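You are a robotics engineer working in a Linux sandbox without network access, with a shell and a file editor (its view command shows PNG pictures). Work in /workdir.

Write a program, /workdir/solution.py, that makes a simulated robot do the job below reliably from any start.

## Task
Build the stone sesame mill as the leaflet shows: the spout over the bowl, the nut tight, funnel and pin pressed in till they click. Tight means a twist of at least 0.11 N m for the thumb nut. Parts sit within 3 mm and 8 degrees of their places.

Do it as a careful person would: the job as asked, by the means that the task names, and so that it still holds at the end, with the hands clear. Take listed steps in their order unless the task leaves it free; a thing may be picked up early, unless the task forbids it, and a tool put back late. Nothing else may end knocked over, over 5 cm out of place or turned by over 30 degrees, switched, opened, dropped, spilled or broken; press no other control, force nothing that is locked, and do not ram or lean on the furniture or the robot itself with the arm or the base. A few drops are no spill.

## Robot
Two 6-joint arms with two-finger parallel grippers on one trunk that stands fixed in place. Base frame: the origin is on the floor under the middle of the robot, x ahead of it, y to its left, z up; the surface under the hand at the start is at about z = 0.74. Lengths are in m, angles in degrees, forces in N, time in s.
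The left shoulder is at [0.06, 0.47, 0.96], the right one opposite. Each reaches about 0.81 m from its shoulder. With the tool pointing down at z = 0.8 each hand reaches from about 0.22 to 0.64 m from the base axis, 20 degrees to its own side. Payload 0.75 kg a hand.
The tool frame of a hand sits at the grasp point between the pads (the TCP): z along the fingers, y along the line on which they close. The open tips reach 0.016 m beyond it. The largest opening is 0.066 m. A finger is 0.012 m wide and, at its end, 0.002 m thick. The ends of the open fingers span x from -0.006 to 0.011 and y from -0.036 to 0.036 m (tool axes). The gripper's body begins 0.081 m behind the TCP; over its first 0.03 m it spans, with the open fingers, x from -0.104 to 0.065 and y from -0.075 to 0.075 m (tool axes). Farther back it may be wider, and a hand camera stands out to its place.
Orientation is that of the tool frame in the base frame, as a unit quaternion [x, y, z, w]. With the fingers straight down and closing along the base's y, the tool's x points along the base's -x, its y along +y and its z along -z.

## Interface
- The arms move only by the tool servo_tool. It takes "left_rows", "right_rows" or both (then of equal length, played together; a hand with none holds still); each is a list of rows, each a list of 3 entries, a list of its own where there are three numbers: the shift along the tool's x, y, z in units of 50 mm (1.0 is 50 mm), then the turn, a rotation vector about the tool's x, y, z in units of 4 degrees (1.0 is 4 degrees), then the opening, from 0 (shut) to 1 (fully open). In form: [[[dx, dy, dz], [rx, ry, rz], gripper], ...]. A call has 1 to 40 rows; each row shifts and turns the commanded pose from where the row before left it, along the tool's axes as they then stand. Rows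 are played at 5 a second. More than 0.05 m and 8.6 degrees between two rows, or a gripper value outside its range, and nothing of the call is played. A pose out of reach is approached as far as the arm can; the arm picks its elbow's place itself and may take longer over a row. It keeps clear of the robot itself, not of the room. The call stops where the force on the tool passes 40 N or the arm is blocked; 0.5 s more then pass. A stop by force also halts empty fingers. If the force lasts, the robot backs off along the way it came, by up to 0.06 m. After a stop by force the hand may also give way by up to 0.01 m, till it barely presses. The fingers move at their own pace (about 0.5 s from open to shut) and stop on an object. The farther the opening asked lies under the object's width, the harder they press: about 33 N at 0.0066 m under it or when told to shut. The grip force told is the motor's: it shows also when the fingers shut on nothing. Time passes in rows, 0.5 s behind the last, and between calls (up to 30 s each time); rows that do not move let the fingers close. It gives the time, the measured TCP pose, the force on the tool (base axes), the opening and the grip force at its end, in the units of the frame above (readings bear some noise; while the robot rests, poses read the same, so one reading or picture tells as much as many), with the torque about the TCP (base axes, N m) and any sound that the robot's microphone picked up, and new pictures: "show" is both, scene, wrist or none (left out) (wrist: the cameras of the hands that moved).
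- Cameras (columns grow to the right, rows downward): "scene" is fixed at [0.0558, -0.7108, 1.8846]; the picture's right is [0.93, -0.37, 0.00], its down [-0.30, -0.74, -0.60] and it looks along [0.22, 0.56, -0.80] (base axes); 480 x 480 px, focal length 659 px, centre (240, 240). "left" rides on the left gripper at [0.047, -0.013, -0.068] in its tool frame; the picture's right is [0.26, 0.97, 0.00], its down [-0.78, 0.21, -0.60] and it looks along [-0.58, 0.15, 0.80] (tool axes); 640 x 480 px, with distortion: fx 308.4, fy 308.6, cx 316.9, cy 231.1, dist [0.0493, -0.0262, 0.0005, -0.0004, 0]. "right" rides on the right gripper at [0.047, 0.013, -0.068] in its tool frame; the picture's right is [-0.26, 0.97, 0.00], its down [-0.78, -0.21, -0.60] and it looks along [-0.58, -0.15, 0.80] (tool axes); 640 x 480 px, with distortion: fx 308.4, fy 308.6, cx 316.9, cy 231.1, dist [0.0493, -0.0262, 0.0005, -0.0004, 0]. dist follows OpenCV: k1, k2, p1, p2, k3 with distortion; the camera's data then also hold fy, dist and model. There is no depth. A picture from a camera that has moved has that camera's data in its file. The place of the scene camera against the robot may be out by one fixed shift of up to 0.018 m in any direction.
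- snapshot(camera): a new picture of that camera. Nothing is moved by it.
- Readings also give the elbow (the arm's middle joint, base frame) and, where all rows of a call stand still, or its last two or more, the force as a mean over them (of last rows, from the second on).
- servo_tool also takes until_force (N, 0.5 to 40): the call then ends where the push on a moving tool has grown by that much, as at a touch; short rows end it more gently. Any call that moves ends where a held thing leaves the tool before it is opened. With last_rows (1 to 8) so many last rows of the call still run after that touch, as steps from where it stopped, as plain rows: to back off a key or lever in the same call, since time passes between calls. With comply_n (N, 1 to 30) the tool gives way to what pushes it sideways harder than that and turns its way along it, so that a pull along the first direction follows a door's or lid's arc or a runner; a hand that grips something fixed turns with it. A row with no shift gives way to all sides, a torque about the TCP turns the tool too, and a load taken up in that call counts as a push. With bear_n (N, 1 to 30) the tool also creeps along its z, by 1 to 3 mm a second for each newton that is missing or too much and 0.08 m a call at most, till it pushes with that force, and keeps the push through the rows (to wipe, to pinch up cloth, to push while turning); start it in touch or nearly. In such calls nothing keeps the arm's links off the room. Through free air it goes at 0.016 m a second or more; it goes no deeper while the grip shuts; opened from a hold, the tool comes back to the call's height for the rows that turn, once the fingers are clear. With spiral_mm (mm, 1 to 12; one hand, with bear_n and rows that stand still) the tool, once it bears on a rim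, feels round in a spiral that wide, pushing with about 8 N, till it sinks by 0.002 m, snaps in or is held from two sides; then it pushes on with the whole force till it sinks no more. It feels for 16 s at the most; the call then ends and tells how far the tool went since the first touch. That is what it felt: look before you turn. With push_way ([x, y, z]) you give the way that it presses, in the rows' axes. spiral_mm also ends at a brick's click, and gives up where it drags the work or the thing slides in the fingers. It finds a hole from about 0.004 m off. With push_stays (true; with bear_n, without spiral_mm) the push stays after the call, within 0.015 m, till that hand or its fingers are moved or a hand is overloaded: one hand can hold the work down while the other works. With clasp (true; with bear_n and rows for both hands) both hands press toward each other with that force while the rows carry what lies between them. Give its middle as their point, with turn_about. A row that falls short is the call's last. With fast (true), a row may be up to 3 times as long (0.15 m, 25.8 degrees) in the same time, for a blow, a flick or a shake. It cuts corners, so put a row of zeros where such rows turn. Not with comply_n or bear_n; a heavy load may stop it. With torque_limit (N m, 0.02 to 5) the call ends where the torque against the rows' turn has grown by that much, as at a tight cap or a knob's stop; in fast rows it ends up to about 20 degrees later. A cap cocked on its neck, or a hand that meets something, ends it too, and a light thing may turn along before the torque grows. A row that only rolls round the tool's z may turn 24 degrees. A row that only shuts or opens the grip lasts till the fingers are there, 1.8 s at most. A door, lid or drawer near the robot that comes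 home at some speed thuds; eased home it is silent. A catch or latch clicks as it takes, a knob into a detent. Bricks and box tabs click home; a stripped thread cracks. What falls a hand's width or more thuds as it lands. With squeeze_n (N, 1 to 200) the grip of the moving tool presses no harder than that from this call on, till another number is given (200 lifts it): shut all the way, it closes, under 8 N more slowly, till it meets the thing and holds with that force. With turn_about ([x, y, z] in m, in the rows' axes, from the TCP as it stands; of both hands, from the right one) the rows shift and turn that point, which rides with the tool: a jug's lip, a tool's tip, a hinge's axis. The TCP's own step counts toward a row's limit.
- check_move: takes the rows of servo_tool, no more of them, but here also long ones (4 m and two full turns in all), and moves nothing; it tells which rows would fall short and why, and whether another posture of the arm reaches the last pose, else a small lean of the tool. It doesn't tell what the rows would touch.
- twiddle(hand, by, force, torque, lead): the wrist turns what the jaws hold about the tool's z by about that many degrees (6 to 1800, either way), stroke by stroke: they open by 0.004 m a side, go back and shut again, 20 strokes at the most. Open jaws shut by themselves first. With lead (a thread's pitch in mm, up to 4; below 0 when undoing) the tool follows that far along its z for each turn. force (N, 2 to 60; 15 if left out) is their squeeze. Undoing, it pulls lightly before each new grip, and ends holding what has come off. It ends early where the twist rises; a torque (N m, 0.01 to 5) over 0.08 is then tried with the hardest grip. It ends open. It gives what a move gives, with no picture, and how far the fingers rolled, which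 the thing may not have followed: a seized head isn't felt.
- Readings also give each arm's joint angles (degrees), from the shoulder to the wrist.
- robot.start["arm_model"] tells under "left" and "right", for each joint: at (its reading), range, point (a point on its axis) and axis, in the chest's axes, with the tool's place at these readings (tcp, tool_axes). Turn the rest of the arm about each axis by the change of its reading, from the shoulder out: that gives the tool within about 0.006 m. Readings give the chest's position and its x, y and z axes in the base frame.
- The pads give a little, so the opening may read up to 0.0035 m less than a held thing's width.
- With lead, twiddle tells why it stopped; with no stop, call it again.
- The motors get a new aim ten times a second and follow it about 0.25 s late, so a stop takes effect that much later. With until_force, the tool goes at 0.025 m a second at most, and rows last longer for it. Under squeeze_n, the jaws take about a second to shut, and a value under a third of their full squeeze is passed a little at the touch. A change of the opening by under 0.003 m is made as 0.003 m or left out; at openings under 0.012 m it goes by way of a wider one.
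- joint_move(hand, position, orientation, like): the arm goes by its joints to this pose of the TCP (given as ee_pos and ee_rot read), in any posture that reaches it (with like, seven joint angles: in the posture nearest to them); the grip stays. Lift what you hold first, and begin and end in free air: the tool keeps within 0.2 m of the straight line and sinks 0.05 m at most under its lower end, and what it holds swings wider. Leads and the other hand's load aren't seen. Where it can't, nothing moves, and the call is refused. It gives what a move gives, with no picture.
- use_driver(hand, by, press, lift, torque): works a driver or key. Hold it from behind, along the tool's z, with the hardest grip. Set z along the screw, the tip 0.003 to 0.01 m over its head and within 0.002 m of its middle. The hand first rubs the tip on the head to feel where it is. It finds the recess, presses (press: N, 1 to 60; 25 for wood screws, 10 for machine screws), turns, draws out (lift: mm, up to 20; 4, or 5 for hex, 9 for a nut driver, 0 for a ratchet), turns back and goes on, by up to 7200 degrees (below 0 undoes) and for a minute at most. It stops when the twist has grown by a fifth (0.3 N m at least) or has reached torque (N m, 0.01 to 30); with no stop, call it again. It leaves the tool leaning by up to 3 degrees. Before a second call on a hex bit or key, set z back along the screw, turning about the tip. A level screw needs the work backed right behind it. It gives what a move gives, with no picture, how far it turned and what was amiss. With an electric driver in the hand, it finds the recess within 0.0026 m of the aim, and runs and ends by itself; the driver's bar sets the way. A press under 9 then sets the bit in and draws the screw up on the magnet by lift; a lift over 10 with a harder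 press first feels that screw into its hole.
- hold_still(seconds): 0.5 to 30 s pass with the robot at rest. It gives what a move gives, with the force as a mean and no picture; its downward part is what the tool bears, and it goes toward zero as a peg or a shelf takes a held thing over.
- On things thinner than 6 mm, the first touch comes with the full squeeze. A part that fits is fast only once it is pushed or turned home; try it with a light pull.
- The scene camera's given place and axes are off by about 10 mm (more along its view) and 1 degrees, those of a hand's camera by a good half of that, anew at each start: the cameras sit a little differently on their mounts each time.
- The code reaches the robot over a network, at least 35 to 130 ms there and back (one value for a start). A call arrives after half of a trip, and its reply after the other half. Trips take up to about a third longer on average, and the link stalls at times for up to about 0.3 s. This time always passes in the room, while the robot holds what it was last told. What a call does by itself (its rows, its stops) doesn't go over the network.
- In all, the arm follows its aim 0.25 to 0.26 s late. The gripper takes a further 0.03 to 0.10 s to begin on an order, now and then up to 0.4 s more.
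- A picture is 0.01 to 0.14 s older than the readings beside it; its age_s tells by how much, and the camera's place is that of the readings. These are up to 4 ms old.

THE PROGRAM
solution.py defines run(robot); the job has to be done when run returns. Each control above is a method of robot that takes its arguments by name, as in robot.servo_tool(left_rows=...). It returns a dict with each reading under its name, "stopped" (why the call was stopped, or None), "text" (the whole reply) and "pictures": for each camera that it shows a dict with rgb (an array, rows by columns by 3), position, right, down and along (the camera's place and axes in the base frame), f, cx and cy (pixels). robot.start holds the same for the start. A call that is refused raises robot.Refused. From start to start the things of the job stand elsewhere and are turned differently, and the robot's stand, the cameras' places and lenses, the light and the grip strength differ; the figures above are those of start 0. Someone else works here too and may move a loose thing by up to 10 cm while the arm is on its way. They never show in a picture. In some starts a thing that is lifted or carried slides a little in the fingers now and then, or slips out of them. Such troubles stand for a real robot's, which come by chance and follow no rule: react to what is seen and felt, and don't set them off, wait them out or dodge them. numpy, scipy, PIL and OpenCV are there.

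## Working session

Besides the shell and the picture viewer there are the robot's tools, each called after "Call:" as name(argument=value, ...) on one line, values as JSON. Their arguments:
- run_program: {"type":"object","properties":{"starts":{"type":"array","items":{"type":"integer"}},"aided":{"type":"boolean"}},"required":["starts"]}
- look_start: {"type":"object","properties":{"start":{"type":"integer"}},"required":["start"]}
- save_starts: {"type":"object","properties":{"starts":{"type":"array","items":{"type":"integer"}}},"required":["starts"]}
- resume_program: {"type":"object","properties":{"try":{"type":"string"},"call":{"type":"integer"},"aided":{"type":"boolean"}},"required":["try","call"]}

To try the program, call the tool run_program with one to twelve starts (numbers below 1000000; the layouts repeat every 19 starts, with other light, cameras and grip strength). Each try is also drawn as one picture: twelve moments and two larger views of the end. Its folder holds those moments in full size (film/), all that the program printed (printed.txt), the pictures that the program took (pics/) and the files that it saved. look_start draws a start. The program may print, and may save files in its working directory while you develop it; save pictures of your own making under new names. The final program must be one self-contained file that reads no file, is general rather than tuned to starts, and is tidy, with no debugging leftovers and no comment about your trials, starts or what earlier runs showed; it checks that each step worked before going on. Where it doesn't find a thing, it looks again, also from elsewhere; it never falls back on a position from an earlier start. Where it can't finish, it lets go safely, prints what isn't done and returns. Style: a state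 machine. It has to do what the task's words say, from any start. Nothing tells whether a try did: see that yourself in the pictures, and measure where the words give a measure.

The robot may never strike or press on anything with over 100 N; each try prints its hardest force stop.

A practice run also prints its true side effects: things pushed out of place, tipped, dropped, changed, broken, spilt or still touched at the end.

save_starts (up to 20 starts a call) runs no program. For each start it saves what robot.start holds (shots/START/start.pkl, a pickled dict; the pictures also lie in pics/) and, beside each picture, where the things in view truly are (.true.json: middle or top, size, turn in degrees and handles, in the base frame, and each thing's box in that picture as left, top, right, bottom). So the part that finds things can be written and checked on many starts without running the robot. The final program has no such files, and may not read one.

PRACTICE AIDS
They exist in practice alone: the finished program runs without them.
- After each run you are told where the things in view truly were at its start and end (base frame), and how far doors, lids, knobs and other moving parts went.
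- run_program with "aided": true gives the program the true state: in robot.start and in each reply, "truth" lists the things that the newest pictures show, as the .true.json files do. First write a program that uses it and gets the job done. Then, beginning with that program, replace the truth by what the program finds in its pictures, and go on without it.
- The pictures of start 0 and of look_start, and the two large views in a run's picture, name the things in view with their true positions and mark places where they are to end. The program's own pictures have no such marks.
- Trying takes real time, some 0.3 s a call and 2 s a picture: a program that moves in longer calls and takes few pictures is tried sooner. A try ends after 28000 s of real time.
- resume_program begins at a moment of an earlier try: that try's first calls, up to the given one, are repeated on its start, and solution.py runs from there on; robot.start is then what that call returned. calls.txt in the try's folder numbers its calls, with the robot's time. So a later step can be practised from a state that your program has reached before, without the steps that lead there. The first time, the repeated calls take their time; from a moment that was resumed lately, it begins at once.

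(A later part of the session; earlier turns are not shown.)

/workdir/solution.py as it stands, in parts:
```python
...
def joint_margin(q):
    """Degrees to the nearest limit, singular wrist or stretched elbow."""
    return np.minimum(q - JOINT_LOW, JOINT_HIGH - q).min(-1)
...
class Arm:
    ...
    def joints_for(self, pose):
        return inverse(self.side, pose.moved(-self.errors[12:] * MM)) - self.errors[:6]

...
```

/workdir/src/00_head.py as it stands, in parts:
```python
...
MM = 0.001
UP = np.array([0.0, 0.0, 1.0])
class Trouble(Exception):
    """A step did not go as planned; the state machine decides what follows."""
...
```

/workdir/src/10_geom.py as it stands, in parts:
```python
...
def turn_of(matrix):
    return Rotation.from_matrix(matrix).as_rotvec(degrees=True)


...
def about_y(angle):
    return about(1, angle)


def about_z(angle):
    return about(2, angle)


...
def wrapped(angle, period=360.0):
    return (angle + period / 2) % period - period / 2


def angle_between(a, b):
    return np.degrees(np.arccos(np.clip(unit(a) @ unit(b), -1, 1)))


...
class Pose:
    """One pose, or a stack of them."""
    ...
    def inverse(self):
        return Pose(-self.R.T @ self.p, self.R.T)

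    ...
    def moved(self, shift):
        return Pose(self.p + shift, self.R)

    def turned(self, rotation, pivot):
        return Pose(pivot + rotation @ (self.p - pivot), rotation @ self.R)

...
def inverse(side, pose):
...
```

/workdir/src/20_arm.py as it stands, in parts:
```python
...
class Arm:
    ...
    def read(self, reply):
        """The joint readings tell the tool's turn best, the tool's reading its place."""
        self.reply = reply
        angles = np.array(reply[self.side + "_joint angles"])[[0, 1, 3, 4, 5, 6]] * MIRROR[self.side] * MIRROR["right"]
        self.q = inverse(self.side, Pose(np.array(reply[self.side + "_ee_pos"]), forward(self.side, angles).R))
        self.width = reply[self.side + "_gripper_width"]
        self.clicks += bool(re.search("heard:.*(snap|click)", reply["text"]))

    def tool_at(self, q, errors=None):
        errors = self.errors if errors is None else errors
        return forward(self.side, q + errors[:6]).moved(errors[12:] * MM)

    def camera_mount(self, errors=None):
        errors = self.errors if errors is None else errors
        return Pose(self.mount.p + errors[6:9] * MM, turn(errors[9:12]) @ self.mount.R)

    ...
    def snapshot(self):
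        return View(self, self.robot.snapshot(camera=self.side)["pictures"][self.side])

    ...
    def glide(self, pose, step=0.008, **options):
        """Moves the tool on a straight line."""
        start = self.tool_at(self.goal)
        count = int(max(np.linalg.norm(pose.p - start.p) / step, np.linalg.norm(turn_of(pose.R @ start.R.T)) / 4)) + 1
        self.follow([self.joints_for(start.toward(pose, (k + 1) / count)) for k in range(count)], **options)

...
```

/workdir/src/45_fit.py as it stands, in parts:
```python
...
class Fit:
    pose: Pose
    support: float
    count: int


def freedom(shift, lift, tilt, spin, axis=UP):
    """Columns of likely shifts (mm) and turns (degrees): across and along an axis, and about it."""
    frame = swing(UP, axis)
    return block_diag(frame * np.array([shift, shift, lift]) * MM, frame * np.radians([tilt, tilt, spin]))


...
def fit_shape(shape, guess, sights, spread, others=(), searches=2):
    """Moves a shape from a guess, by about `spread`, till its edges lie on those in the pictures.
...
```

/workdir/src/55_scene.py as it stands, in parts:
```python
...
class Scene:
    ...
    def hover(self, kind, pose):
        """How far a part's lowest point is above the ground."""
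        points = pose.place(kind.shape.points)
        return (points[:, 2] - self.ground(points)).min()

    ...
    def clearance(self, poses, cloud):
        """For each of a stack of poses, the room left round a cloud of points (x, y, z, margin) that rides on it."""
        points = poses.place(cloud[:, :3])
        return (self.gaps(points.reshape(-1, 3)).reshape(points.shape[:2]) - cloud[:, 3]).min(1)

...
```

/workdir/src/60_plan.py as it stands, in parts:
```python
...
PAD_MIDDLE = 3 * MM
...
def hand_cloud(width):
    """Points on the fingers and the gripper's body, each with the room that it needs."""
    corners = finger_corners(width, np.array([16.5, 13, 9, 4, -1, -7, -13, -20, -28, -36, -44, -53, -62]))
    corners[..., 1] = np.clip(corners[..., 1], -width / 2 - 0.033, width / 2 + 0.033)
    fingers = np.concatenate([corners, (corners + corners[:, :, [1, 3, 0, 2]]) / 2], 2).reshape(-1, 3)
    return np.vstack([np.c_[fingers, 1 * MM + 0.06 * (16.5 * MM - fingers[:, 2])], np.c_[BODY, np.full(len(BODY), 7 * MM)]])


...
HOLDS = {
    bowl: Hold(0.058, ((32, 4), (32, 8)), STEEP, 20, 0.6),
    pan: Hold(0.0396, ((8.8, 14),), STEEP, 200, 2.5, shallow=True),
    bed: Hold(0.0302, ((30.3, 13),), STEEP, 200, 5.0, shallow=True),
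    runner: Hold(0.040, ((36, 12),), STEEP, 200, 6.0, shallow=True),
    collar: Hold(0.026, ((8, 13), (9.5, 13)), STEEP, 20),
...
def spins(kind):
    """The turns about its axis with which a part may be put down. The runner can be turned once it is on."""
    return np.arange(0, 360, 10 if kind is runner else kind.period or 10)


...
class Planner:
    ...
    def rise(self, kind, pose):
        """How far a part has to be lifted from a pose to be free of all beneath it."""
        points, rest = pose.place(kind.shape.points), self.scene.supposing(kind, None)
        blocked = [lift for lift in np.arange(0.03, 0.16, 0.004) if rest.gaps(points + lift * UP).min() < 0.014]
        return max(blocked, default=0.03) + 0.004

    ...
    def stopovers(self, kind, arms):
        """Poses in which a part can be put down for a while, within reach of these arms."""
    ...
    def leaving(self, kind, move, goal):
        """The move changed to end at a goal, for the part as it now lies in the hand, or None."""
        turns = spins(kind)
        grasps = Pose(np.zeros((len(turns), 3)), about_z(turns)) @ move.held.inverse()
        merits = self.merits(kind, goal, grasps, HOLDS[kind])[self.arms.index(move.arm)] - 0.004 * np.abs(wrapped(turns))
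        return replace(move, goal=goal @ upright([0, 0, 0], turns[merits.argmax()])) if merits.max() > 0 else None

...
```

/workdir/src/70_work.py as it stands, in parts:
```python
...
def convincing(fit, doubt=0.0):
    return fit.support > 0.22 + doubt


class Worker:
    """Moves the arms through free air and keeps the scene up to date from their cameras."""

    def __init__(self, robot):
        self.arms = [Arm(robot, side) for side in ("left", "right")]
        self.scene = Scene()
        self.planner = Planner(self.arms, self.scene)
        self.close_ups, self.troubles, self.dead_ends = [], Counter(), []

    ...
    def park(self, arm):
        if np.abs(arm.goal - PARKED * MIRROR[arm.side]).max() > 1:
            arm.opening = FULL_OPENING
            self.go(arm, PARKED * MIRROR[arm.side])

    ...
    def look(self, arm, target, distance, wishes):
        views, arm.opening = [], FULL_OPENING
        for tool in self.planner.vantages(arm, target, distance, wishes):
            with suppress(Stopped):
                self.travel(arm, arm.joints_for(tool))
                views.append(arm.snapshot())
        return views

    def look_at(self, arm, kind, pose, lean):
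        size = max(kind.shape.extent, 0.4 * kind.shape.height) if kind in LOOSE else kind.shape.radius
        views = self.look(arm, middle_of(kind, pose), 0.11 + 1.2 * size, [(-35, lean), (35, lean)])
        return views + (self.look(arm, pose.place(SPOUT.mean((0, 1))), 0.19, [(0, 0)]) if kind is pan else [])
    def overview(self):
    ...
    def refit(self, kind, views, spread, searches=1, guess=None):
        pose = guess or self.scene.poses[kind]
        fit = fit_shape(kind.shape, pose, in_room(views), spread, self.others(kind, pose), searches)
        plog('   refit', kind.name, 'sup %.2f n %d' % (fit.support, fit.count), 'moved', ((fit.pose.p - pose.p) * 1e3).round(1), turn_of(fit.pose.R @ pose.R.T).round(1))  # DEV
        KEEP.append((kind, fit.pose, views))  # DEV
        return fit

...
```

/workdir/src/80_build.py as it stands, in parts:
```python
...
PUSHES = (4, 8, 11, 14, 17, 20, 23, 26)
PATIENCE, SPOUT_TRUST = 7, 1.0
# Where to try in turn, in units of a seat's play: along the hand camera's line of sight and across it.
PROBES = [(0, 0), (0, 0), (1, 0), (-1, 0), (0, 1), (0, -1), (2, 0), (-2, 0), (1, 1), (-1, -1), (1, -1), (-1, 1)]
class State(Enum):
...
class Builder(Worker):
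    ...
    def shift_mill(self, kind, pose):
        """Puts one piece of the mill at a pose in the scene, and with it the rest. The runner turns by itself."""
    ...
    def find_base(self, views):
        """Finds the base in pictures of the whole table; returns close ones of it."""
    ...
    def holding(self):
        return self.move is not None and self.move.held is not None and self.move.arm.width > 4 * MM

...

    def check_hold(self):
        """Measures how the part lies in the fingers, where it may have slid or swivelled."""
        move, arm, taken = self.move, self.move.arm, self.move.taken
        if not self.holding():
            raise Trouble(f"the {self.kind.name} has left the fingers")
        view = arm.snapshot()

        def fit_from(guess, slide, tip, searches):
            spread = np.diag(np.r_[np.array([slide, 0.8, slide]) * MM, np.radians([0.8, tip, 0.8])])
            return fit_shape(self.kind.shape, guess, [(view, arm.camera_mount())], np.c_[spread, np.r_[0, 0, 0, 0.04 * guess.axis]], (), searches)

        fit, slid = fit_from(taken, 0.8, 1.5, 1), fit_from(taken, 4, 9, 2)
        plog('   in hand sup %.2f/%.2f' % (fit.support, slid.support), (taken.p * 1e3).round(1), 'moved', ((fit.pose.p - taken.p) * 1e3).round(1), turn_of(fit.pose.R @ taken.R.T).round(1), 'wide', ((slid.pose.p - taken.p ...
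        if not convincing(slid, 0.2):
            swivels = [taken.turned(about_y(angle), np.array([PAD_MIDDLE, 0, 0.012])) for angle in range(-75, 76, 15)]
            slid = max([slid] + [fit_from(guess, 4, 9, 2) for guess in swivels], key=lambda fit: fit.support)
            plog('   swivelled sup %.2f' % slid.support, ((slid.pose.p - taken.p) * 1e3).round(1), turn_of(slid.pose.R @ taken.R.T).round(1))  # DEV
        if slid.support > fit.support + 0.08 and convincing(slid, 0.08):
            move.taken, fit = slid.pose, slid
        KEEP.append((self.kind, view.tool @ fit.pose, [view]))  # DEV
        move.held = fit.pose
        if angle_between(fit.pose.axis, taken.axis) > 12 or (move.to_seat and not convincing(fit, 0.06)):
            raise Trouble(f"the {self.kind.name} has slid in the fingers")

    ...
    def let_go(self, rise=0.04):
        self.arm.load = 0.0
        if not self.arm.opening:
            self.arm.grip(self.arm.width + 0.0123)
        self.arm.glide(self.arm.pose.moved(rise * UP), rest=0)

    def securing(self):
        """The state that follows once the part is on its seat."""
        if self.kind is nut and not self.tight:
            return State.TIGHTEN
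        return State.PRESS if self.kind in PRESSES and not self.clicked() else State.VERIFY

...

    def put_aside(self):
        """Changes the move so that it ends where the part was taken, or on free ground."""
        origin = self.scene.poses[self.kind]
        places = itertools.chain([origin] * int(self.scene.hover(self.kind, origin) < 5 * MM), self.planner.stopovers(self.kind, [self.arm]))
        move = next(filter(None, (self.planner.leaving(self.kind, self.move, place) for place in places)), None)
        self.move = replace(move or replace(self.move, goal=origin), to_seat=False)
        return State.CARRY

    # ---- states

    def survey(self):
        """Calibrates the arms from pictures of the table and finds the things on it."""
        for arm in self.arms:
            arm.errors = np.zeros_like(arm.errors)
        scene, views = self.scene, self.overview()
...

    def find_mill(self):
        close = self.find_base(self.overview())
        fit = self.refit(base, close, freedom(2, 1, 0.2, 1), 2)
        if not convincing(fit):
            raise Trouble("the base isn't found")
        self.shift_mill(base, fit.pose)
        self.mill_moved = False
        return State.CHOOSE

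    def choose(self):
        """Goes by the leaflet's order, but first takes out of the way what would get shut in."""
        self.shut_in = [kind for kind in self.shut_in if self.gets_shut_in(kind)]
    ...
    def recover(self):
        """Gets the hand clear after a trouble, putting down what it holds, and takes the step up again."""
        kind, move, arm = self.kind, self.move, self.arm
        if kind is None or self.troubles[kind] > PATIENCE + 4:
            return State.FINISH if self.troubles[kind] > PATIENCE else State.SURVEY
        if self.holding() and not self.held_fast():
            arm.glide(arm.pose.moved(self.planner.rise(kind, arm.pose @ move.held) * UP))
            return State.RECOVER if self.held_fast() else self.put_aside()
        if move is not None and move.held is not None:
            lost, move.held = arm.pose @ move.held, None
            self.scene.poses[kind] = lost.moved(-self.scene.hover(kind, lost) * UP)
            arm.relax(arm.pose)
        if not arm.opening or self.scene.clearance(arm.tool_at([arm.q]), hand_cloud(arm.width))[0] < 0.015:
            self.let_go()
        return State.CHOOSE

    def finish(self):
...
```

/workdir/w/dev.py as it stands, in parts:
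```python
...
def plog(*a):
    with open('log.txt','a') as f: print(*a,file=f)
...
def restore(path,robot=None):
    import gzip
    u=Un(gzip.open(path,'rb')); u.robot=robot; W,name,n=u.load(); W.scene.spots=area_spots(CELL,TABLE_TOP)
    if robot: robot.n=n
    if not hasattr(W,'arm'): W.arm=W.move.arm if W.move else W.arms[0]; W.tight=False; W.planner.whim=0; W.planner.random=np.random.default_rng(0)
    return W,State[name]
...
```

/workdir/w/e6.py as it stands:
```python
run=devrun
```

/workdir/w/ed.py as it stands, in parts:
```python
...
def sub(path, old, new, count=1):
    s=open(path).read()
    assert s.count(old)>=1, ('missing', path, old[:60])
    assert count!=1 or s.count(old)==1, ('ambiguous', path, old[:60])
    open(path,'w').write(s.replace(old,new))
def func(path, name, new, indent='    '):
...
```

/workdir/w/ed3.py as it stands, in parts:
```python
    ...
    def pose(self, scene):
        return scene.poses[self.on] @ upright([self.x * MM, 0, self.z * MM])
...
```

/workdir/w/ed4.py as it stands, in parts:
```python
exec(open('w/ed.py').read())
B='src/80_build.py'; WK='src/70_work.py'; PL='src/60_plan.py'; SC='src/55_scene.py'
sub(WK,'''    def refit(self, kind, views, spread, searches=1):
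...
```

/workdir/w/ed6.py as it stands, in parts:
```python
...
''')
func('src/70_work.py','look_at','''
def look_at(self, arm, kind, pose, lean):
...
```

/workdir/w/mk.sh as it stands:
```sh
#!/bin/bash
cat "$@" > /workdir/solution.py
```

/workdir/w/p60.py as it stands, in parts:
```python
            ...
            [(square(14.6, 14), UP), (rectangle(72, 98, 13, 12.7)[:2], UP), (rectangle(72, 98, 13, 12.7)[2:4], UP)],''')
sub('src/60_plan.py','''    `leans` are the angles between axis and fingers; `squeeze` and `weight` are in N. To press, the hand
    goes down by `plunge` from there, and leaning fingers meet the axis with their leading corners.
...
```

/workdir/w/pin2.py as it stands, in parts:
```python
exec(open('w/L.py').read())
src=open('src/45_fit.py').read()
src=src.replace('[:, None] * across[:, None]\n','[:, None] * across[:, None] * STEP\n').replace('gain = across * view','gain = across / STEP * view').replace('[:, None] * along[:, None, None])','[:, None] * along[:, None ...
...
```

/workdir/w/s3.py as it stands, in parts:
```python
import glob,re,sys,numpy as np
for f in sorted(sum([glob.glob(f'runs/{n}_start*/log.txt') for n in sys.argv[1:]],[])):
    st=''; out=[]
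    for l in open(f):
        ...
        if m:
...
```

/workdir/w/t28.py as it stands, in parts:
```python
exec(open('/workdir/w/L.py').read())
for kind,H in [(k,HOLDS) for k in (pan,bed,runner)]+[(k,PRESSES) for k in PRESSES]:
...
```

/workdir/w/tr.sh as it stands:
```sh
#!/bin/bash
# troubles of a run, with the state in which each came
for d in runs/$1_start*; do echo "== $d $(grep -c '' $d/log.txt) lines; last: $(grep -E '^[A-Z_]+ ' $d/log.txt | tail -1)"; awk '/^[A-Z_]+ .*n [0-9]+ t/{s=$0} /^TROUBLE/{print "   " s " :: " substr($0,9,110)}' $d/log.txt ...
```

```bash
cd /workdir; export OMP_NUM_THREADS=1; cat > w/p61.py <<'E'
exec(open('w/ed.py').read())
B='src/80_build.py'
func(B,'check_hold','''def check_hold(self):
    """Measures how the part lies in the fingers, where it may have slid or swivelled, unless they hide it."""
    move, taken = self.move, self.move.taken
    if not self.holding():
        raise Trouble(f"the {self.kind.name} has left the fingers")
    view = move.arm.snapshot()
    fit, slid = fit_in_hand(self.kind, taken, view)
    plog('   in hand sup %.2f/%.2f' % (fit.support, slid.support), (taken.p * 1e3).round(1), 'moved', ((fit.pose.p - taken.p) * 1e3).round(1), turn_of(fit.pose.R @ taken.R.T).round(1), 'wide', ((slid.pose.p - taken.p) * 1e3).round(1), turn_of(slid.pose.R @ taken.R.T).round(1), 'w %.1f' % (move.arm.width * 1e3), 'n', fit.count, slid.count)  # DEV
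    if slid.evidence > max(fit.support + 0.08, 0.3):
        move.taken, fit = slid.pose, slid
    KEEP.append((self.kind, view.tool @ fit.pose, [view]))  # DEV
    move.held = fit.pose
    if angle_between(fit.pose.axis, taken.axis) > 12 or (move.to_seat and fit.count and not convincing(fit, 0.06)):
        raise Trouble(f"the {self.kind.name} has slid in the fingers")
''')
sub('src/45_fit.py','''    count: int

''','''    count: int

    @property
    def evidence(self):
        """The support, marked down where few pieces of edge bear it."""
        return self.support * min(self.count / 25, 1)

''')
sub('src/70_work.py','''class Worker:''','''def fit_in_hand(kind, taken, view):
    """Two fits of a held part in the tool's frame: as it was taken, and as it may have slid or swivelled since."""
    def fit_from(guess, slide, tip, spin, searches):
        spread = np.diag(np.r_[np.array([slide, 0.8, slide]) * MM, np.radians([0.8, tip, 0.8])])
        spread = np.c_[spread, np.r_[0, 0, 0, np.radians(spin) * guess.axis]]
        return fit_shape(kind.shape, guess, [(view, view.arm.camera_mount())], spread, (), searches)

    slid = fit_from(taken, 4, 9, 2.3, 2)
    if slid.evidence < 0.42:
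        guesses = [taken.turned(about_y(angle), np.array([PAD_MIDDLE, 0, 0.012])).moved(-sink * MM * view.tool.R[2])
                   for angle in range(-75, 76, 15) for sink in ((0, 3, 6, 9) if abs(angle) < 20 else (0,))]
        slid = max([slid] + [fit_from(guess, 4, 9, 4, 2) for guess in guesses], key=lambda fit: fit.evidence)
        for spread in ((2, 3, 5), (1, 2, 3), (3, 5, 8)) * 2:
            slid = max(slid, fit_from(slid.pose, *spread, 1), key=lambda fit: fit.evidence)
    return fit_from(taken, 0.8, 1.5, 2.3, 1), slid


class Worker:''')
func(B,'put_aside','''def put_aside(self):
    """Changes the move so that it ends where the part was taken or on free ground, but not where it has just failed.
    If the part lies too badly in the fingers to be set down upright, the hand goes down as it was meant to."""
    kind, move, origin = self.kind, self.move, self.scene.poses[self.kind]
    places = [origin] * int(self.scene.hover(kind, origin) < 5 * MM) + list(self.planner.stopovers(kind, [self.arm]))
    places = [place for place in places if move.to_seat or np.linalg.norm(place.p - move.goal.p) > 0.03]
    for held, place in itertools.product((move.held, move.grasp.inverse()), places):
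        tool = self.planner.leaving(kind, self.arm, held, place)
        if tool is not None:
            goal = tool @ move.held
            self.move = replace(move, goal=goal.moved(max(-self.scene.hover(kind, goal), 0) * UP), to_seat=False)
            return State.CARRY
    raise Trouble(f"the {kind.name} can't be put down")
''')
func('src/60_plan.py','leaving','''def leaving(self, kind, arm, held, place):
    """The best tool pose for leaving a part at a place, as it lies in the hand, or None."""
    turns = spins(kind)
    grasps = Pose(np.zeros((len(turns), 3)), about_z(turns)) @ held.inverse()
    merits = self.merits(kind, place, grasps, HOLDS[kind])[self.arms.index(arm)] - 0.004 * np.abs(wrapped(turns))
    return place @ grasps[merits.argmax()] if merits.max() > 0 else None
''')
sub(B,'''            arm.glide(arm.pose.moved(self.planner.rise(kind, arm.pose @ move.held) * UP))
            return State.RECOVER''','''            rise = min(self.planner.rise(kind, arm.pose @ move.held), CEILING - arm.pose.p[2])
            arm.glide(arm.pose.moved(max(rise, 0) * UP))
            return State.RECOVER''')
sub(B,'''PATIENCE, SPOUT_TRUST = 7, 1.0
''','''PATIENCE, SPOUT_TRUST, CEILING = 7, 1.0, 1.01
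''')
sub(B,'''            with suppress(Stopped):
                self.arm.glide(self.arm.pose.moved(-drop * UP), until_force=15)
            self.let_go()
        for arm in self.arms:
            self.park(arm)
''','''            with suppress(Stopped):
                self.arm.glide(self.arm.pose.moved(-drop * UP), until_force=15)
        with suppress(Stopped):
            self.get_clear()
        for arm in self.arms * 3:
            with suppress(Stopped):
                self.park(arm)
''')
sub(B,'''        if not arm.opening or self.scene.clearance(arm.tool_at([arm.q]), hand_cloud(arm.width))[0] < 0.015:
            self.let_go()
        return State.CHOOSE
''','''        self.get_clear()
        return State.CHOOSE
''')
sub(B,'''    def securing(self):''','''    def get_clear(self):
        """Opens and raises the hand if it is shut or close to something."""
        arm = self.arm
        if not arm.opening or self.scene.clearance(arm.tool_at([arm.q]), hand_cloud(arm.width))[0] < 0.015:
            self.let_go()

    def securing(self):''')
func(B,'find_mill','''def find_mill(self):
    """Looks for the base anew. Found just where it was, it may be largely hidden."""
    last, close = self.scene.poses[base], self.find_base(self.overview())
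    fit = self.refit(base, close, freedom(2, 1, 0.2, 1), 2)
    if not convincing(fit, -0.1 * (np.linalg.norm(fit.pose.p - last.p) < 3 * MM)):
        self.shift_mill(base, last)
        raise Trouble("the base isn't found")
    self.shift_mill(base, fit.pose)
    self.mill_moved = False
    return State.CHOOSE
''')
E
python w/p61.py; grep -n "leaving(" src/*.py; sed -n 1,60p src/10_geom.py; cat src/00_head.py
```

```text
src/60_plan.py:192:    def leaving(self, kind, arm, held, place):
src/80_build.py:247:            tool = self.planner.leaving(kind, self.arm, held, place)
# ---------------------------------------------------------------- geometry

def unit(v):
    v = np.asarray(v, float)
    return v / np.maximum(np.linalg.norm(v, axis=-1, keepdims=True), 1e-12)


def turn(rotation_vector):
    return cv2.Rodrigues(np.radians(np.asarray(rotation_vector, float)))[0]


def turn_of(matrix):
    return Rotation.from_matrix(matrix).as_rotvec(degrees=True)


def about(axis, angle):
    i, j, matrix = (axis + 1) % 3, (axis + 2) % 3, np.zeros(np.shape(angle) + (3, 3))
    matrix[..., axis, axis] = 1
    matrix[..., i, i] = matrix[..., j, j] = np.cos(np.radians(angle))
    matrix[..., j, i] = np.sin(np.radians(angle))
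    matrix[..., i, j] = -matrix[..., j, i]
    return matrix


def about_y(angle):
    return about(1, angle)


def about_z(angle):
    return about(2, angle)


def bearing(v):
    return np.degrees(np.arctan2(v[..., 1], v[..., 0]))


def wrapped(angle, period=360.0):
    return (angle + period / 2) % period - period / 2


def angle_between(a, b):
    return np.degrees(np.arccos(np.clip(unit(a) @ unit(b), -1, 1)))


def swing(a, b):
    """The shortest rotation that takes direction a to direction b."""
    axis = np.cross(a, b)
    if np.linalg.norm(axis) < 1e-9:
        axis = np.cross(a, [0.6, 0.8, 0.0])
    return turn(unit(axis) * angle_between(a, b))


@dataclass(frozen=True)
class Pose:
    """One pose, or a stack of them."""
    p: np.ndarray
    R: np.ndarray

    def __matmul__(self, other):
        return Pose(self.p + (self.R @ other.p[..., None])[..., 0], self.R @ other.R)
"""Builds the stone sesame mill.

Lengths are in metres and angles in degrees. Poses are in the robot's base frame
unless a name says otherwise.
"""
import copy
import itertools
import re
from collections import Counter, defaultdict
from contextlib import suppress
from dataclasses import dataclass, replace
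from enum import Enum, auto
from functools import cached_property

import cv2
import numpy as np
from scipy import ndimage
from scipy.linalg import block_diag
from scipy.spatial.transform import Rotation

MM = 0.001
UP = np.array([0.0, 0.0, 1.0])


class Trouble(Exception):
    """A step did not go as planned; the state machine decides what follows."""


class Stopped(Trouble):
    """The robot ended a move early."""
```

```bash
cd /workdir; export OMP_NUM_THREADS=1; w/mk.sh src/*.py w/dev.py w/e6.py; python -c "
import solution
print('ok')"; cat > w/t29.py <<'E'
exec(open('/workdir/w/L.py').read())
# put_aside offline on the state of run 034 start 76
for ck in sorted(glob.glob('runs/034_start76/ck/*RECOVER*'),key=lambda s:int(s.split('/')[-1].split('_')[0]))[:2]:
    W,s=restore(ck); print(ck,W.kind.name,W.move.to_seat,W.move.goal.p)
    t=time.time(); print(W.put_aside(),time.time()-t); tool=W.move.goal@W.move.held.inverse()
    print(W.move.goal.p,W.move.goal.axis,tool.p,tool.axis,joint_margin(W.arm.joints_for(tool)))
E
python w/t29.py; cat w/resume.txt
```

```text
ok
runs/034_start76/ck/661_RECOVER_handle.pkl handle pin False [0.2502 0.024  0.7502]
State.CARRY 0.9234600067138672
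[ 0.4466 -0.1767  0.7517] [0.1471 0.2359 0.9606] [ 0.4481 -0.1732  0.7702] [ 0.0416  0.0683 -0.9968] 27.023483785172438
runs/034_start76/ck/664_RECOVER_handle.pkl handle pin False [ 0.444  -0.18    0.7576]
State.CARRY 0.9139266014099121
[ 0.3343 -0.1745  0.7517] [ 0.2878 -0.0028  0.9577] [ 0.3382 -0.174   0.7702] [ 0.0698  0.     -0.9976] 24.899206441112298
```

Call:
run_program(starts=[72,76,82,83,84,85,86,87,88,89,90,91], aided=true)

```text
start 72: the program ran to its end; ended at 1873 s after 1017 calls; force stops 0; side effects: none; picture: runs/035_start72/film.png
truly, at the start (base frame, m): mill base middle [0.496, -0.047, 0.826], turned -89.0 degrees; sesame bowl middle [0.408, -0.533, 0.757], turned -129.0 degrees; catch pan middle [0.359, 0.211, 0.756], turned 102.0 degrees; furrowed millstone middle [0.45, 0.431, 0.764], turned 128.0 degrees; runner stone middle [0.536, 0.283, 0.769], turned -87.0 degrees; brass collar middle [0.326, -0.314, 0.754], turned 50.0 degrees; wooden grip middle [0.424, -0.395, 0.771], turned -164.0 degrees; thumb nut middle [0.561, -0.197, 0.756], turned -101.0 degrees; copper funnel middle [0.573, -0.369, 0.76], turned -87.0 degrees; handle pin middle [0.473, -0.357, 0.756], turned -152.0 degrees; mill fittings board middle [0.455, -0.315, 0.751], turned -90.0 degrees; millstone board middle [0.434, 0.279, 0.744], turned -85.0 degrees
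truly, at the end (base frame, m): mill base middle [0.496, -0.047, 0.826], turned -89.0 degrees; sesame bowl middle [0.496, -0.121, 0.779], turned -2.0 degrees; catch pan middle [0.495, -0.025, 0.814], turned -89.0 degrees; furrowed millstone middle [0.495, -0.012, 0.838], turned 1.0 degrees; runner stone middle [0.495, -0.011, 0.865], turned -88.0 degrees; brass collar middle [0.495, -0.012, 0.892], turned 177.0 degrees; wooden grip middle [0.497, -0.047, 0.899], turned -170.0 degrees; thumb nut middle [0.495, -0.012, 0.907], turned -61.0 degrees; copper funnel middle [0.494, 0.025, 0.882], turned -166.0 degrees; handle pin middle [0.497, -0.047, 0.888], turned -166.0 degrees; mill fittings board middle [0.455, -0.315, 0.751], turned -90.0 degrees; millstone board middle [0.434, 0.279, 0.744], turned -85.0 degrees

start 76: the program ran to its end; ended at 1351 s after 713 calls; force stops 0; side effects: none; picture: runs/035_start76/film.png
truly, at the start (base frame, m): mill base middle [0.434, 0.054, 0.826], turned 173.0 degrees; sesame bowl middle [0.37, -0.089, 0.765], turned 14.0 degrees; catch pan middle [0.354, 0.315, 0.756], turned -83.0 degrees; furrowed millstone middle [0.513, 0.457, 0.765], turned -128.0 degrees; runner stone middle [0.54, 0.243, 0.769], turned 79.0 degrees; brass collar middle [0.296, -0.296, 0.754], turned 95.0 degrees; wooden grip middle [0.439, -0.284, 0.771], turned -93.0 degrees; thumb nut middle [0.466, -0.376, 0.748], turned 66.0 degrees; copper funnel middle [0.613, -0.073, 0.752], turned -142.0 degrees; handle pin middle [0.461, -0.153, 0.756], turned 61.0 degrees; mill fittings board middle [0.414, -0.2, 0.751], turned -93.0 degrees; millstone board middle [0.436, 0.315, 0.744], turned -89.0 degrees; sesame mill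 leaflet middle [0.75, 0.043, 0.873], turned -91.0 degrees
truly, at the end (base frame, m): mill base middle [0.434, 0.054, 0.826], turned 173.0 degrees; sesame bowl middle [0.359, 0.063, 0.779], turned 146.0 degrees; catch pan middle [0.455, 0.052, 0.814], turned 172.0 degrees; furrowed millstone middle [0.468, 0.05, 0.838], turned 86.0 degrees; runner stone middle [0.469, 0.05, 0.865], turned 173.0 degrees; brass collar middle [0.468, 0.05, 0.892], turned 53.0 degrees; wooden grip middle [0.434, 0.055, 0.899], turned -127.0 degrees; thumb nut middle [0.468, 0.05, 0.907], turned 151.0 degrees; copper funnel middle [0.505, 0.046, 0.882], turned 135.0 degrees; handle pin middle [0.433, 0.055, 0.888], turned 116.0 degrees; millstone board middle [0.436, 0.315, 0.744], turned -89.0 degrees; mill fittings board middle [0.414, -0.2, 0.751], turned -93.0 degrees

start 82: the program ran to its end; ended at 1424 s after 777 calls; force stops 0; side effects: none; picture: runs/035_start82/film.png
truly, at the start (base frame, m): mill base middle [0.505, -0.018, 0.826], turned -14.0 degrees; sesame bowl middle [0.504, -0.425, 0.757], turned -180.0 degrees; catch pan middle [0.43, 0.386, 0.756], turned 173.0 degrees; furrowed millstone middle [0.629, 0.439, 0.763], turned -84.0 degrees; runner stone middle [0.61, 0.264, 0.769], turned 88.0 degrees; brass collar middle [0.387, -0.439, 0.746], turned 104.0 degrees; wooden grip middle [0.472, -0.349, 0.771], turned 24.0 degrees; thumb nut middle [0.348, -0.305, 0.748], turned 76.0 degrees; copper funnel middle [0.612, -0.193, 0.76], turned 105.0 degrees; handle pin middle [0.465, -0.262, 0.756], turned 50.0 degrees; mill fittings board middle [0.505, -0.265, 0.751], turned -90.0 degrees; millstone board middle [0.513, 0.285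, 0.744], turned -91.0 degrees
truly, at the end (base frame, m): mill base middle [0.505, -0.018, 0.826], turned -14.0 degrees; sesame bowl middle [0.578, -0.038, 0.779], turned -153.0 degrees; catch pan middle [0.484, -0.013, 0.814], turned -15.0 degrees; furrowed millstone middle [0.471, -0.009, 0.838], turned 164.0 degrees; runner stone middle [0.471, -0.01, 0.865], turned -15.0 degrees; brass collar middle [0.471, -0.01, 0.892], turned -130.0 degrees; wooden grip middle [0.506, -0.02, 0.899], turned -63.0 degrees; thumb nut middle [0.471, -0.009, 0.907], turned -59.0 degrees; copper funnel middle [0.436, 0.0, 0.882], turned 89.0 degrees; handle pin middle [0.505, -0.02, 0.888], turned -127.0 degrees; millstone board middle [0.513, 0.285, 0.744], turned -91.0 degrees; mill fittings board middle [0.505, -0.265, 0.751], turned -90.0 degrees

start 83: the program ran to its end; ended at 1190 s after 639 calls; force stops 0; side effects: none; picture: runs/035_start83/film.png
truly, at the start (base frame, m): mill base middle [0.469, 0.069, 0.826], turned -92.0 degrees; sesame bowl middle [0.363, -0.228, 0.765], turned -82.0 degrees; catch pan middle [0.365, 0.318, 0.756], turned -88.0 degrees; furrowed millstone middle [0.562, 0.469, 0.766], turned -177.0 degrees; runner stone middle [0.55, 0.3, 0.769], turned -89.0 degrees; wooden grip middle [0.507, -0.297, 0.771], turned -89.0 degrees; thumb nut middle [0.398, -0.348, 0.753], turned 5.0 degrees; copper funnel middle [0.483, -0.379, 0.752], turned 119.0 degrees; handle pin middle [0.47, -0.198, 0.756], turned 73.0 degrees; millstone board middle [0.472, 0.36, 0.744], turned -89.0 degrees; mill fittings board middle [0.475, -0.215, 0.751], turned -89.0 degrees; sesame mill leaflet middle [0.766, 0.09, 0.873],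 turned -96.0 degrees
truly, at the end (base frame, m): mill base middle [0.469, 0.069, 0.826], turned -92.0 degrees; sesame bowl middle [0.466, -0.007, 0.779], turned 44.0 degrees; catch pan middle [0.469, 0.09, 0.814], turned -92.0 degrees; furrowed millstone middle [0.47, 0.104, 0.838], turned 91.0 degrees; runner stone middle [0.469, 0.104, 0.865], turned -92.0 degrees; brass collar middle [0.47, 0.104, 0.892], turned -161.0 degrees; wooden grip middle [0.469, 0.069, 0.899], turned -96.0 degrees; thumb nut middle [0.47, 0.104, 0.907], turned 133.0 degrees; copper funnel middle [0.47, 0.14, 0.882], turned 54.0 degrees; handle pin middle [0.469, 0.069, 0.888], turned -150.0 degrees; millstone board middle [0.472, 0.36, 0.744], turned -89.0 degrees; blue tea bowl middle [0.423, -0.638, 0.763], turned -90.0 degrees; mill fittings board middle [0.475, -0.216, 0.751], turned -89.0 degrees

start 84: the program ran to its end; ended at 1415 s after 768 calls; force stops 0; side effects: none; picture: runs/035_start84/film.png
truly, at the start (base frame, m): mill base middle [0.462, -0.03, 0.826], turned 167.0 degrees; sesame bowl middle [0.346, -0.261, 0.765], turned -137.0 degrees; catch pan middle [0.376, 0.28, 0.756], turned -82.0 degrees; furrowed millstone middle [0.531, 0.411, 0.766], turned -68.0 degrees; runner stone middle [0.513, 0.226, 0.769], turned -82.0 degrees; brass collar middle [0.53, -0.258, 0.754], turned 71.0 degrees; wooden grip middle [0.506, -0.385, 0.771], turned 80.0 degrees; thumb nut middle [0.38, -0.353, 0.756], turned -74.0 degrees; copper funnel middle [0.344, -0.424, 0.76], turned -30.0 degrees; handle pin middle [0.46, -0.366, 0.756], turned 11.0 degrees; millstone board middle [0.429, 0.276, 0.744], turned -82.0 degrees; mill fittings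 board middle [0.456, -0.319, 0.751], turned -83.0 degrees; sesame mill leaflet middle [0.752, 0.017, 0.873], turned -88.0 degrees
truly, at the end (base frame, m): mill base middle [0.509, -0.05, 0.826], turned 167.0 degrees; sesame bowl middle [0.435, -0.033, 0.779], turned 64.0 degrees; catch pan middle [0.529, -0.055, 0.814], turned 167.0 degrees; furrowed millstone middle [0.543, -0.058, 0.838], turned -16.0 degrees; runner stone middle [0.543, -0.057, 0.865], turned 168.0 degrees; brass collar middle [0.543, -0.057, 0.892], turned 168.0 degrees; wooden grip middle [0.509, -0.049, 0.9], turned 55.0 degrees; thumb nut middle [0.543, -0.058, 0.907], turned -128.0 degrees; copper funnel middle [0.578, -0.065, 0.882], turned 92.0 degrees; handle pin middle [0.509, -0.049, 0.889], turned -170.0 degrees; millstone board middle [0.429, 0.276, 0.744], turned -82.0 degrees; mill fittings board middle [0.456, -0.319, 0.751], turned -83.0 degrees

start 85: the program ran to its end; ended at 1292 s after 695 calls; force stops 0; side effects: none; picture: runs/035_start85/film.png
truly, at the start (base frame, m): mill base middle [0.453, 0.017, 0.826], turned -83.0 degrees; sesame bowl middle [0.292, -0.456, 0.757], turned -136.0 degrees; catch pan middle [0.348, 0.329, 0.756], turned -93.0 degrees; furrowed millstone middle [0.543, 0.427, 0.766], turned 142.0 degrees; runner stone middle [0.472, 0.249, 0.769], turned -93.0 degrees; brass collar middle [0.35, -0.351, 0.754], turned 80.0 degrees; wooden grip middle [0.399, -0.327, 0.771], turned 13.0 degrees; thumb nut middle [0.296, -0.355, 0.756], turned 122.0 degrees; copper funnel middle [0.517, -0.158, 0.76], turned -93.0 degrees; handle pin middle [0.389, -0.247, 0.756], turned 90.0 degrees; mill fittings board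 middle [0.405, -0.265, 0.751], turned -90.0 degrees; millstone board middle [0.399, 0.315, 0.744], turned -93.0 degrees; sesame mill leaflet middle [0.716, -0.045, 0.873], turned -94.0 degrees
truly, at the end (base frame, m): mill base middle [0.453, 0.017, 0.826], turned -83.0 degrees; sesame bowl middle [0.46, -0.058, 0.779], turned 125.0 degrees; catch pan middle [0.451, 0.038, 0.814], turned -83.0 degrees; furrowed millstone middle [0.449, 0.052, 0.838], turned -172.0 degrees; runner stone middle [0.449, 0.052, 0.865], turned -82.0 degrees; brass collar middle [0.449, 0.052, 0.892], turned -174.0 degrees; wooden grip middle [0.455, 0.018, 0.899], turned -10.0 degrees; thumb nut middle [0.449, 0.052, 0.907], turned 75.0 degrees; copper funnel middle [0.444, 0.088, 0.882], turned -171.0 degrees; handle pin middle [0.454, 0.017, 0.888], turned -69.0 degrees; millstone board middle [0.399, 0.315, 0.744], turned -93.0 degrees; mill fittings board middle [0.405, -0.265, 0.751], turned -90.0 degrees

start 86: the program ran to its end; ended at 1224 s after 650 calls; force stops 0; side effects: none; picture: runs/035_start86/film.png
truly, at the start (base frame, m): mill base middle [0.404, 0.015, 0.826], turned 175.0 degrees; sesame bowl middle [0.318, 0.157, 0.757], turned 61.0 degrees; catch pan middle [0.326, 0.379, 0.756], turned -82.0 degrees; furrowed millstone middle [0.471, 0.5, 0.766], turned 122.0 degrees; runner stone middle [0.499, 0.311, 0.769], turned -82.0 degrees; brass collar middle [0.484, -0.232, 0.754], turned -165.0 degrees; wooden grip middle [0.39, -0.293, 0.771], turned 26.0 degrees; thumb nut middle [0.277, -0.355, 0.751], turned -108.0 degrees; copper funnel middle [0.491, -0.312, 0.76], turned 53.0 degrees; handle pin middle [0.367, -0.256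, 0.756], turned -4.0 degrees; mill fittings board middle [0.394, -0.217, 0.751], turned -89.0 degrees; millstone board middle [0.414, 0.362, 0.744], turned -82.0 degrees
truly, at the end (base frame, m): mill base middle [0.404, 0.015, 0.826], turned 175.0 degrees; sesame bowl middle [0.33, 0.022, 0.779], turned 129.0 degrees; catch pan middle [0.425, 0.014, 0.814], turned 175.0 degrees; furrowed millstone middle [0.439, 0.012, 0.838], turned 83.0 degrees; runner stone middle [0.439, 0.012, 0.865], turned 174.0 degrees; brass collar middle [0.439, 0.012, 0.892], turned -68.0 degrees; wooden grip middle [0.404, 0.017, 0.899], turned -17.0 degrees; thumb nut middle [0.439, 0.012, 0.907], turned -1.0 degrees; copper funnel middle [0.475, 0.009, 0.882], turned 82.0 degrees; handle pin middle [0.404, 0.016, 0.888], turned -166.0 degrees; millstone board middle [0.415, 0.362, 0.744], turned -82.0 degrees; mill fittings board middle [0.394, -0.217, 0.751], turned -89.0 degrees; blue tea bowl middle [0.373, -0.638, 0.763], turned -90.0 degrees

start 87: the program ran to its end; ended at 1277 s after 662 calls; force stops 0; side effects: none; picture: runs/035_start87/film.png
truly, at the start (base frame, m): mill base middle [0.426, -0.008, 0.826], turned -164.0 degrees; sesame bowl middle [0.337, -0.176, 0.765], turned 47.0 degrees; catch pan middle [0.393, 0.289, 0.756], turned 104.0 degrees; furrowed millstone middle [0.579, 0.32, 0.766], turned -100.0 degrees; runner stone middle [0.542, 0.199, 0.769], turned -96.0 degrees; brass collar middle [0.559, -0.18, 0.754], turned 95.0 degrees; wooden grip middle [0.485, -0.347, 0.771], turned -90.0 degrees; thumb nut middle [0.337, -0.306, 0.756], turned 6.0 degrees; copper funnel middle [0.559, -0.376, 0.76], turned 131.0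 degrees; handle pin middle [0.418, -0.224, 0.756], turned 172.0 degrees; mill fittings board middle [0.455, -0.265, 0.751], turned -90.0 degrees; millstone board middle [0.473, 0.269, 0.744], turned -96.0 degrees; sesame mill leaflet middle [0.734, -0.018, 0.873], turned -90.0 degrees
truly, at the end (base frame, m): mill base middle [0.426, -0.008, 0.826], turned -164.0 degrees; sesame bowl middle [0.354, -0.028, 0.779], turned 56.0 degrees; catch pan middle [0.446, -0.002, 0.814], turned -164.0 degrees; furrowed millstone middle [0.46, 0.003, 0.838], turned -164.0 degrees; runner stone middle [0.459, 0.002, 0.865], turned -163.0 degrees; brass collar middle [0.459, 0.002, 0.892], turned 83.0 degrees; wooden grip middle [0.426, -0.007, 0.899], turned -103.0 degrees; thumb nut middle [0.459, 0.002, 0.907], turned 69.0 degrees; copper funnel middle [0.494, 0.013, 0.882], turned 121.0 degrees; handle pin middle [0.426, -0.008, 0.888], turned -171.0 degrees; mill fittings board middle [0.455, -0.265, 0.751], turned -90.0 degrees; millstone board middle [0.473, 0.269, 0.744], turned -96.0 degrees

start 88: the program ran to its end; ended at 1436 s after 740 calls; force stops 0; side effects: none; picture: runs/035_start88/film.png
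truly, at the start (base frame, m): mill base middle [0.477, 0.052, 0.826], turned -89.0 degrees; sesame bowl middle [0.324, 0.019, 0.757], turned -104.0 degrees; catch pan middle [0.4, 0.365, 0.756], turned -100.0 degrees; furrowed millstone middle [0.586, 0.396, 0.766], turned -45.0 degrees; runner stone middle [0.514, 0.271, 0.769], turned -100.0 degrees; brass collar middle [0.358, -0.391, 0.746], turned -106.0 degrees; wooden grip middle [0.456, -0.288, 0.771], turned 35.0 degrees; thumb nut middle [0.299, -0.094, 0.748], turned -122.0 degrees; copper funnel middle [0.607, -0.231, 0.756], turned -96.0 degrees; handle pin middle [0.418, -0.154, 0.756], turned 119.0 degrees; millstone board middle [0.45, 0.345, 0.744], turned -100.0 degrees; mill fittings board middle [0.455, -0.215, 0.751], turned -90.0 degrees; sesame mill leaflet middle [0.746, 0.062, 0.873], turned -83.0 degrees
truly, at the end (base frame, m): mill base middle [0.477, 0.053, 0.826], turned -89.0 degrees; sesame bowl middle [0.478, -0.023, 0.779], turned -25.0 degrees; catch pan middle [0.477, 0.074, 0.814], turned -89.0 degrees; furrowed millstone middle [0.476, 0.087, 0.838], turned 0.0 degrees; runner stone middle [0.476, 0.088, 0.865], turned -89.0 degrees; brass collar middle [0.476, 0.088, 0.892], turned 27.0 degrees; wooden grip middle [0.477, 0.052, 0.899], turned 22.0 degrees; thumb nut middle [0.476, 0.088, 0.907], turned -114.0 degrees; copper funnel middle [0.475, 0.124, 0.882], turned -160.0 degrees; handle pin middle [0.477, 0.052, 0.888], turned -147.0 degrees; millstone board middle [0.45, 0.345, 0.744], turned -100.0 degrees; mill fittings board middle [0.455, -0.215, 0.751], turned -90.0 degrees

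start 89: the program ran to its end; ended at 1189 s after 614 calls; force stops 0; side effects: none; picture: runs/035_start89/film.png
truly, at the start (base frame, m): mill base middle [0.498, 0.057, 0.826], turned -86.0 degrees; sesame bowl middle [0.385, -0.387, 0.757], turned -101.0 degrees; catch pan middle [0.453, 0.376, 0.756], turned -95.0 degrees; furrowed millstone middle [0.645, 0.425, 0.766], turned 119.0 degrees; runner stone middle [0.574, 0.291, 0.769], turned -95.0 degrees; brass collar middle [0.544, -0.096, 0.754], turned 79.0 degrees; wooden grip middle [0.494, -0.294, 0.771], turned -158.0 degrees; thumb nut middle [0.478, -0.406, 0.748], turned 147.0 degrees; copper funnel middle [0.426, -0.238, 0.76], turned -156.0 degrees; handle pin middle [0.494, -0.181, 0.756], turned -57.0 degrees; mill fittings board middle [0.505, -0.215, 0.751], turned -90.0 degrees; millstone board middle [0.504, 0.36, 0.744], turned -95.0 degrees
truly, at the end (base frame, m): mill base middle [0.497, 0.057, 0.826], turned -86.0 degrees; sesame bowl middle [0.502, -0.019, 0.779], turned -135.0 degrees; catch pan middle [0.496, 0.078, 0.814], turned -87.0 degrees; furrowed millstone middle [0.495, 0.092, 0.838], turned 93.0 degrees; runner stone middle [0.495, 0.092, 0.865], turned -88.0 degrees; brass collar middle [0.495, 0.092, 0.892], turned 54.0 degrees; wooden grip middle [0.496, 0.056, 0.899], turned -156.0 degrees; thumb nut middle [0.495, 0.092, 0.907], turned 129.0 degrees; copper funnel middle [0.494, 0.128, 0.882], turned -166.0 degrees; handle pin middle [0.496, 0.056, 0.888], turned 171.0 degrees; millstone board middle [0.504, 0.36, 0.744], turned -95.0 degrees; mill fittings board middle [0.505, -0.215, 0.751], turned -90.0 degrees

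start 90: the program ran to its end; ended at 1323 s after 705 calls; force stops 0; side effects: none; picture: runs/035_start90/film.png
truly, at the start (base frame, m): mill base middle [0.441, 0.077, 0.826], turned -168.0 degrees; sesame bowl middle [0.326, -0.329, 0.765], turned -43.0 degrees; catch pan middle [0.386, 0.355, 0.756], turned -89.0 degrees; furrowed millstone middle [0.57, 0.417, 0.766], turned -80.0 degrees; runner stone middle [0.515, 0.284, 0.769], turned -89.0 degrees; brass collar middle [0.29, -0.14, 0.75], turned 51.0 degrees; wooden grip middle [0.487, -0.292, 0.771], turned 35.0 degrees; thumb nut middle [0.431, -0.13, 0.756], turned -155.0 degrees; copper funnel middle [0.468, -0.408, 0.752], turned -46.0 degrees; handle pin middle [0.463, -0.191, 0.756], turned 53.0 degrees; millstone board middle [0.438, 0.345, 0.744], turned -89.0 degrees; mill fittings board middle [0.437, -0.222, 0.751], turned -88.0 degrees; sesame mill leaflet middle [0.759, 0.013, 0.873], turned -100.0 degrees
truly, at the end (base frame, m): mill base middle [0.441, 0.077, 0.826], turned -168.0 degrees; sesame bowl middle [0.367, 0.06, 0.779], turned 108.0 degrees; catch pan middle [0.462, 0.081, 0.814], turned -168.0 degrees; furrowed millstone middle [0.475, 0.084, 0.838], turned -166.0 degrees; runner stone middle [0.475, 0.085, 0.865], turned -167.0 degrees; brass collar middle [0.475, 0.085, 0.892], turned -51.0 degrees; wooden grip middle [0.441, 0.077, 0.899], turned 7.0 degrees; thumb nut middle [0.475, 0.084, 0.907], turned -115.0 degrees; copper funnel middle [0.51, 0.093, 0.882], turned -2.0 degrees; handle pin middle [0.441, 0.076, 0.888], turned -167.0 degrees; millstone board middle [0.439, 0.345, 0.744], turned -89.0 degrees; mill fittings board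 middle [0.437, -0.222, 0.751], turned -88.0 degrees; blue tea bowl middle [0.423, -0.638, 0.763], turned -90.0 degrees

start 91: the program ran to its end; ended at 1484 s after 793 calls; force stops 1, the hardest at 40 N; side effects: none; picture: runs/035_start91/film.png
truly, at the start (base frame, m): mill base middle [0.496, -0.047, 0.826], turned -89.0 degrees; sesame bowl middle [0.407, -0.534, 0.757], turned -129.0 degrees; catch pan middle [0.359, 0.211, 0.756], turned 102.0 degrees; furrowed millstone middle [0.45, 0.43, 0.764], turned 127.0 degrees; runner stone middle [0.536, 0.283, 0.769], turned -87.0 degrees; brass collar middle [0.326, -0.314, 0.754], turned 50.0 degrees; wooden grip middle [0.424, -0.395, 0.771], turned -164.0 degrees; thumb nut middle [0.561, -0.197, 0.756], turned -101.0 degrees; copper funnel middle [0.573, -0.369, 0.76], turned -87.0 degrees; handle pin middle [0.473, -0.357, 0.756], turned -152.0 degrees; millstone board middle [0.434, 0.278, 0.744], turned -85.0 degrees; mill fittings board middle [0.455, -0.315, 0.751], turned -90.0 degrees
truly, at the end (base frame, m): mill base middle [0.496, -0.047, 0.826], turned -89.0 degrees; sesame bowl middle [0.497, -0.122, 0.779], turned 169.0 degrees; catch pan middle [0.495, -0.025, 0.814], turned -89.0 degrees; furrowed millstone middle [0.495, -0.012, 0.838], turned 0.0 degrees; runner stone middle [0.495, -0.011, 0.865], turned -90.0 degrees; brass collar middle [0.495, -0.011, 0.892], turned -179.0 degrees; wooden grip middle [0.498, -0.046, 0.9], turned -168.0 degrees; thumb nut middle [0.495, -0.012, 0.907], turned -120.0 degrees; copper funnel middle [0.495, 0.025, 0.882], turned -172.0 degrees; handle pin middle [0.497, -0.046, 0.889], turned -168.0 degrees; millstone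 board middle [0.435, 0.278, 0.744], turned -85.0 degrees; mill fittings board middle [0.455, -0.315, 0.751], turned -90.0 degrees
```

```bash
cd /workdir; bash w/tr.sh 035 12; python w/s3.py 035
```

```text
== runs/035_start72 582 lines; last: FINISH  n 1015 t 1936
   ENTER thumb nut n 323 t 689 :: the thumb nut doesn't go on
== runs/035_start76 481 lines; last: FINISH  n 711 t 1491
== runs/035_start82 505 lines; last: FINISH  n 775 t 1559
   VERIFY bowl n 84 t 251 :: the bowl isn't in its place
   CARRY runner stone n 283 t 577 :: the runner stone has slid in the fingers
== runs/035_start83 420 lines; last: FINISH  n 637 t 1321
== runs/035_start84 484 lines; last: FINISH  n 766 t 1566
   PRESS funnel n 589 t 1244 :: the funnel isn't where it was
== runs/035_start85 427 lines; last: FINISH  n 693 t 1428
== runs/035_start86 425 lines; last: FINISH  n 648 t 1365
== runs/035_start87 435 lines; last: FINISH  n 660 t 1484
   PICK funnel n 500 t 1195 :: the right arm was stopped: stopped in row 7 (right hand): the held thing left the tool; the commanded pose is 
== runs/035_start88 464 lines; last: FINISH  n 738 t 1559
== runs/035_start89 406 lines; last: FINISH  n 612 t 1325
== runs/035_start90 466 lines; last: FINISH  n 703 t 1446
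== runs/035_start91 506 lines; last: FINISH  n 791 t 1638
   ENTER runner stone n 205 t 506 :: the left arm was stopped: stopped in row 3 (left hand): the force on the tool passed its limit at 40 N (the re
   CARRY runner stone n 240 t 551 :: the runner stone has slid in the fingers
035_start72 slide@PICK thumb nut [-1.8 -0.6  1.6] -2° (0.80>0.72) | slide@CARRY handle pin [ 0.2  0.2 -4.3] -4° (0.81>0.63) | slide@ENTER handle pin [ 0.5  0.6 -5.5] -6° (0.56>0.45) | slide@ENTER handle pin [  3.9   0.2 -18.2] -24° (0.64>0.45) | slide@ENTER handle pin [  7.9  -0.1 -24.4] -34° (0.56>0.45)
035_start76 slide@CARRY runner stone [-3.5 -0.7  5.4] -10° (0.63>0.19) | low@PICK handle pin 0.00/0.15 | low@CARRY handle pin 0.00/0.15
035_start82 slide@CARRY runner stone [-4.9 -0.3  8.3] -15° (0.64>0.15) | slide@CARRY runner stone [-3.3  0.2  6.2] -11° (0.60>0.14) | slide@PICK thumb nut [-2.  -0.5  0.5] -1° (0.75>0.66)
035_start83 slide@PICK brass collar [-0.9 -0.6  1.5] -1° (0.48>0.31)
035_start84 slide@CARRY wooden grip [ 0.3  0.9 -4.3] 2° (0.63>0.46) | slide@ENTER wooden grip [ 3.5  0.3 -4.3] 11° (0.67>0.42)
035_start85 slide@CARRY thumb nut [-1.  -0.   0.9] 0° (0.67>0.55)
035_start87 DROP@PICK funnel
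035_start88 slide@PICK thumb nut [-1.2  0.5  3.7] -3° (0.91>0.75) | slide@CARRY wooden grip [-0.5 -0.4  0.1] 2° (0.61>0.50)
035_start90 slide@PICK thumb nut [-0.2 -0.2 -0.3] -1° (0.52>0.43)
035_start91 slide@CARRY runner stone [-5.  -0.3  7.9] -15° (0.55>0.14) | slide@CARRY brass collar [-1.5 -0.3  1.6] -1° (0.74>0.64)
```

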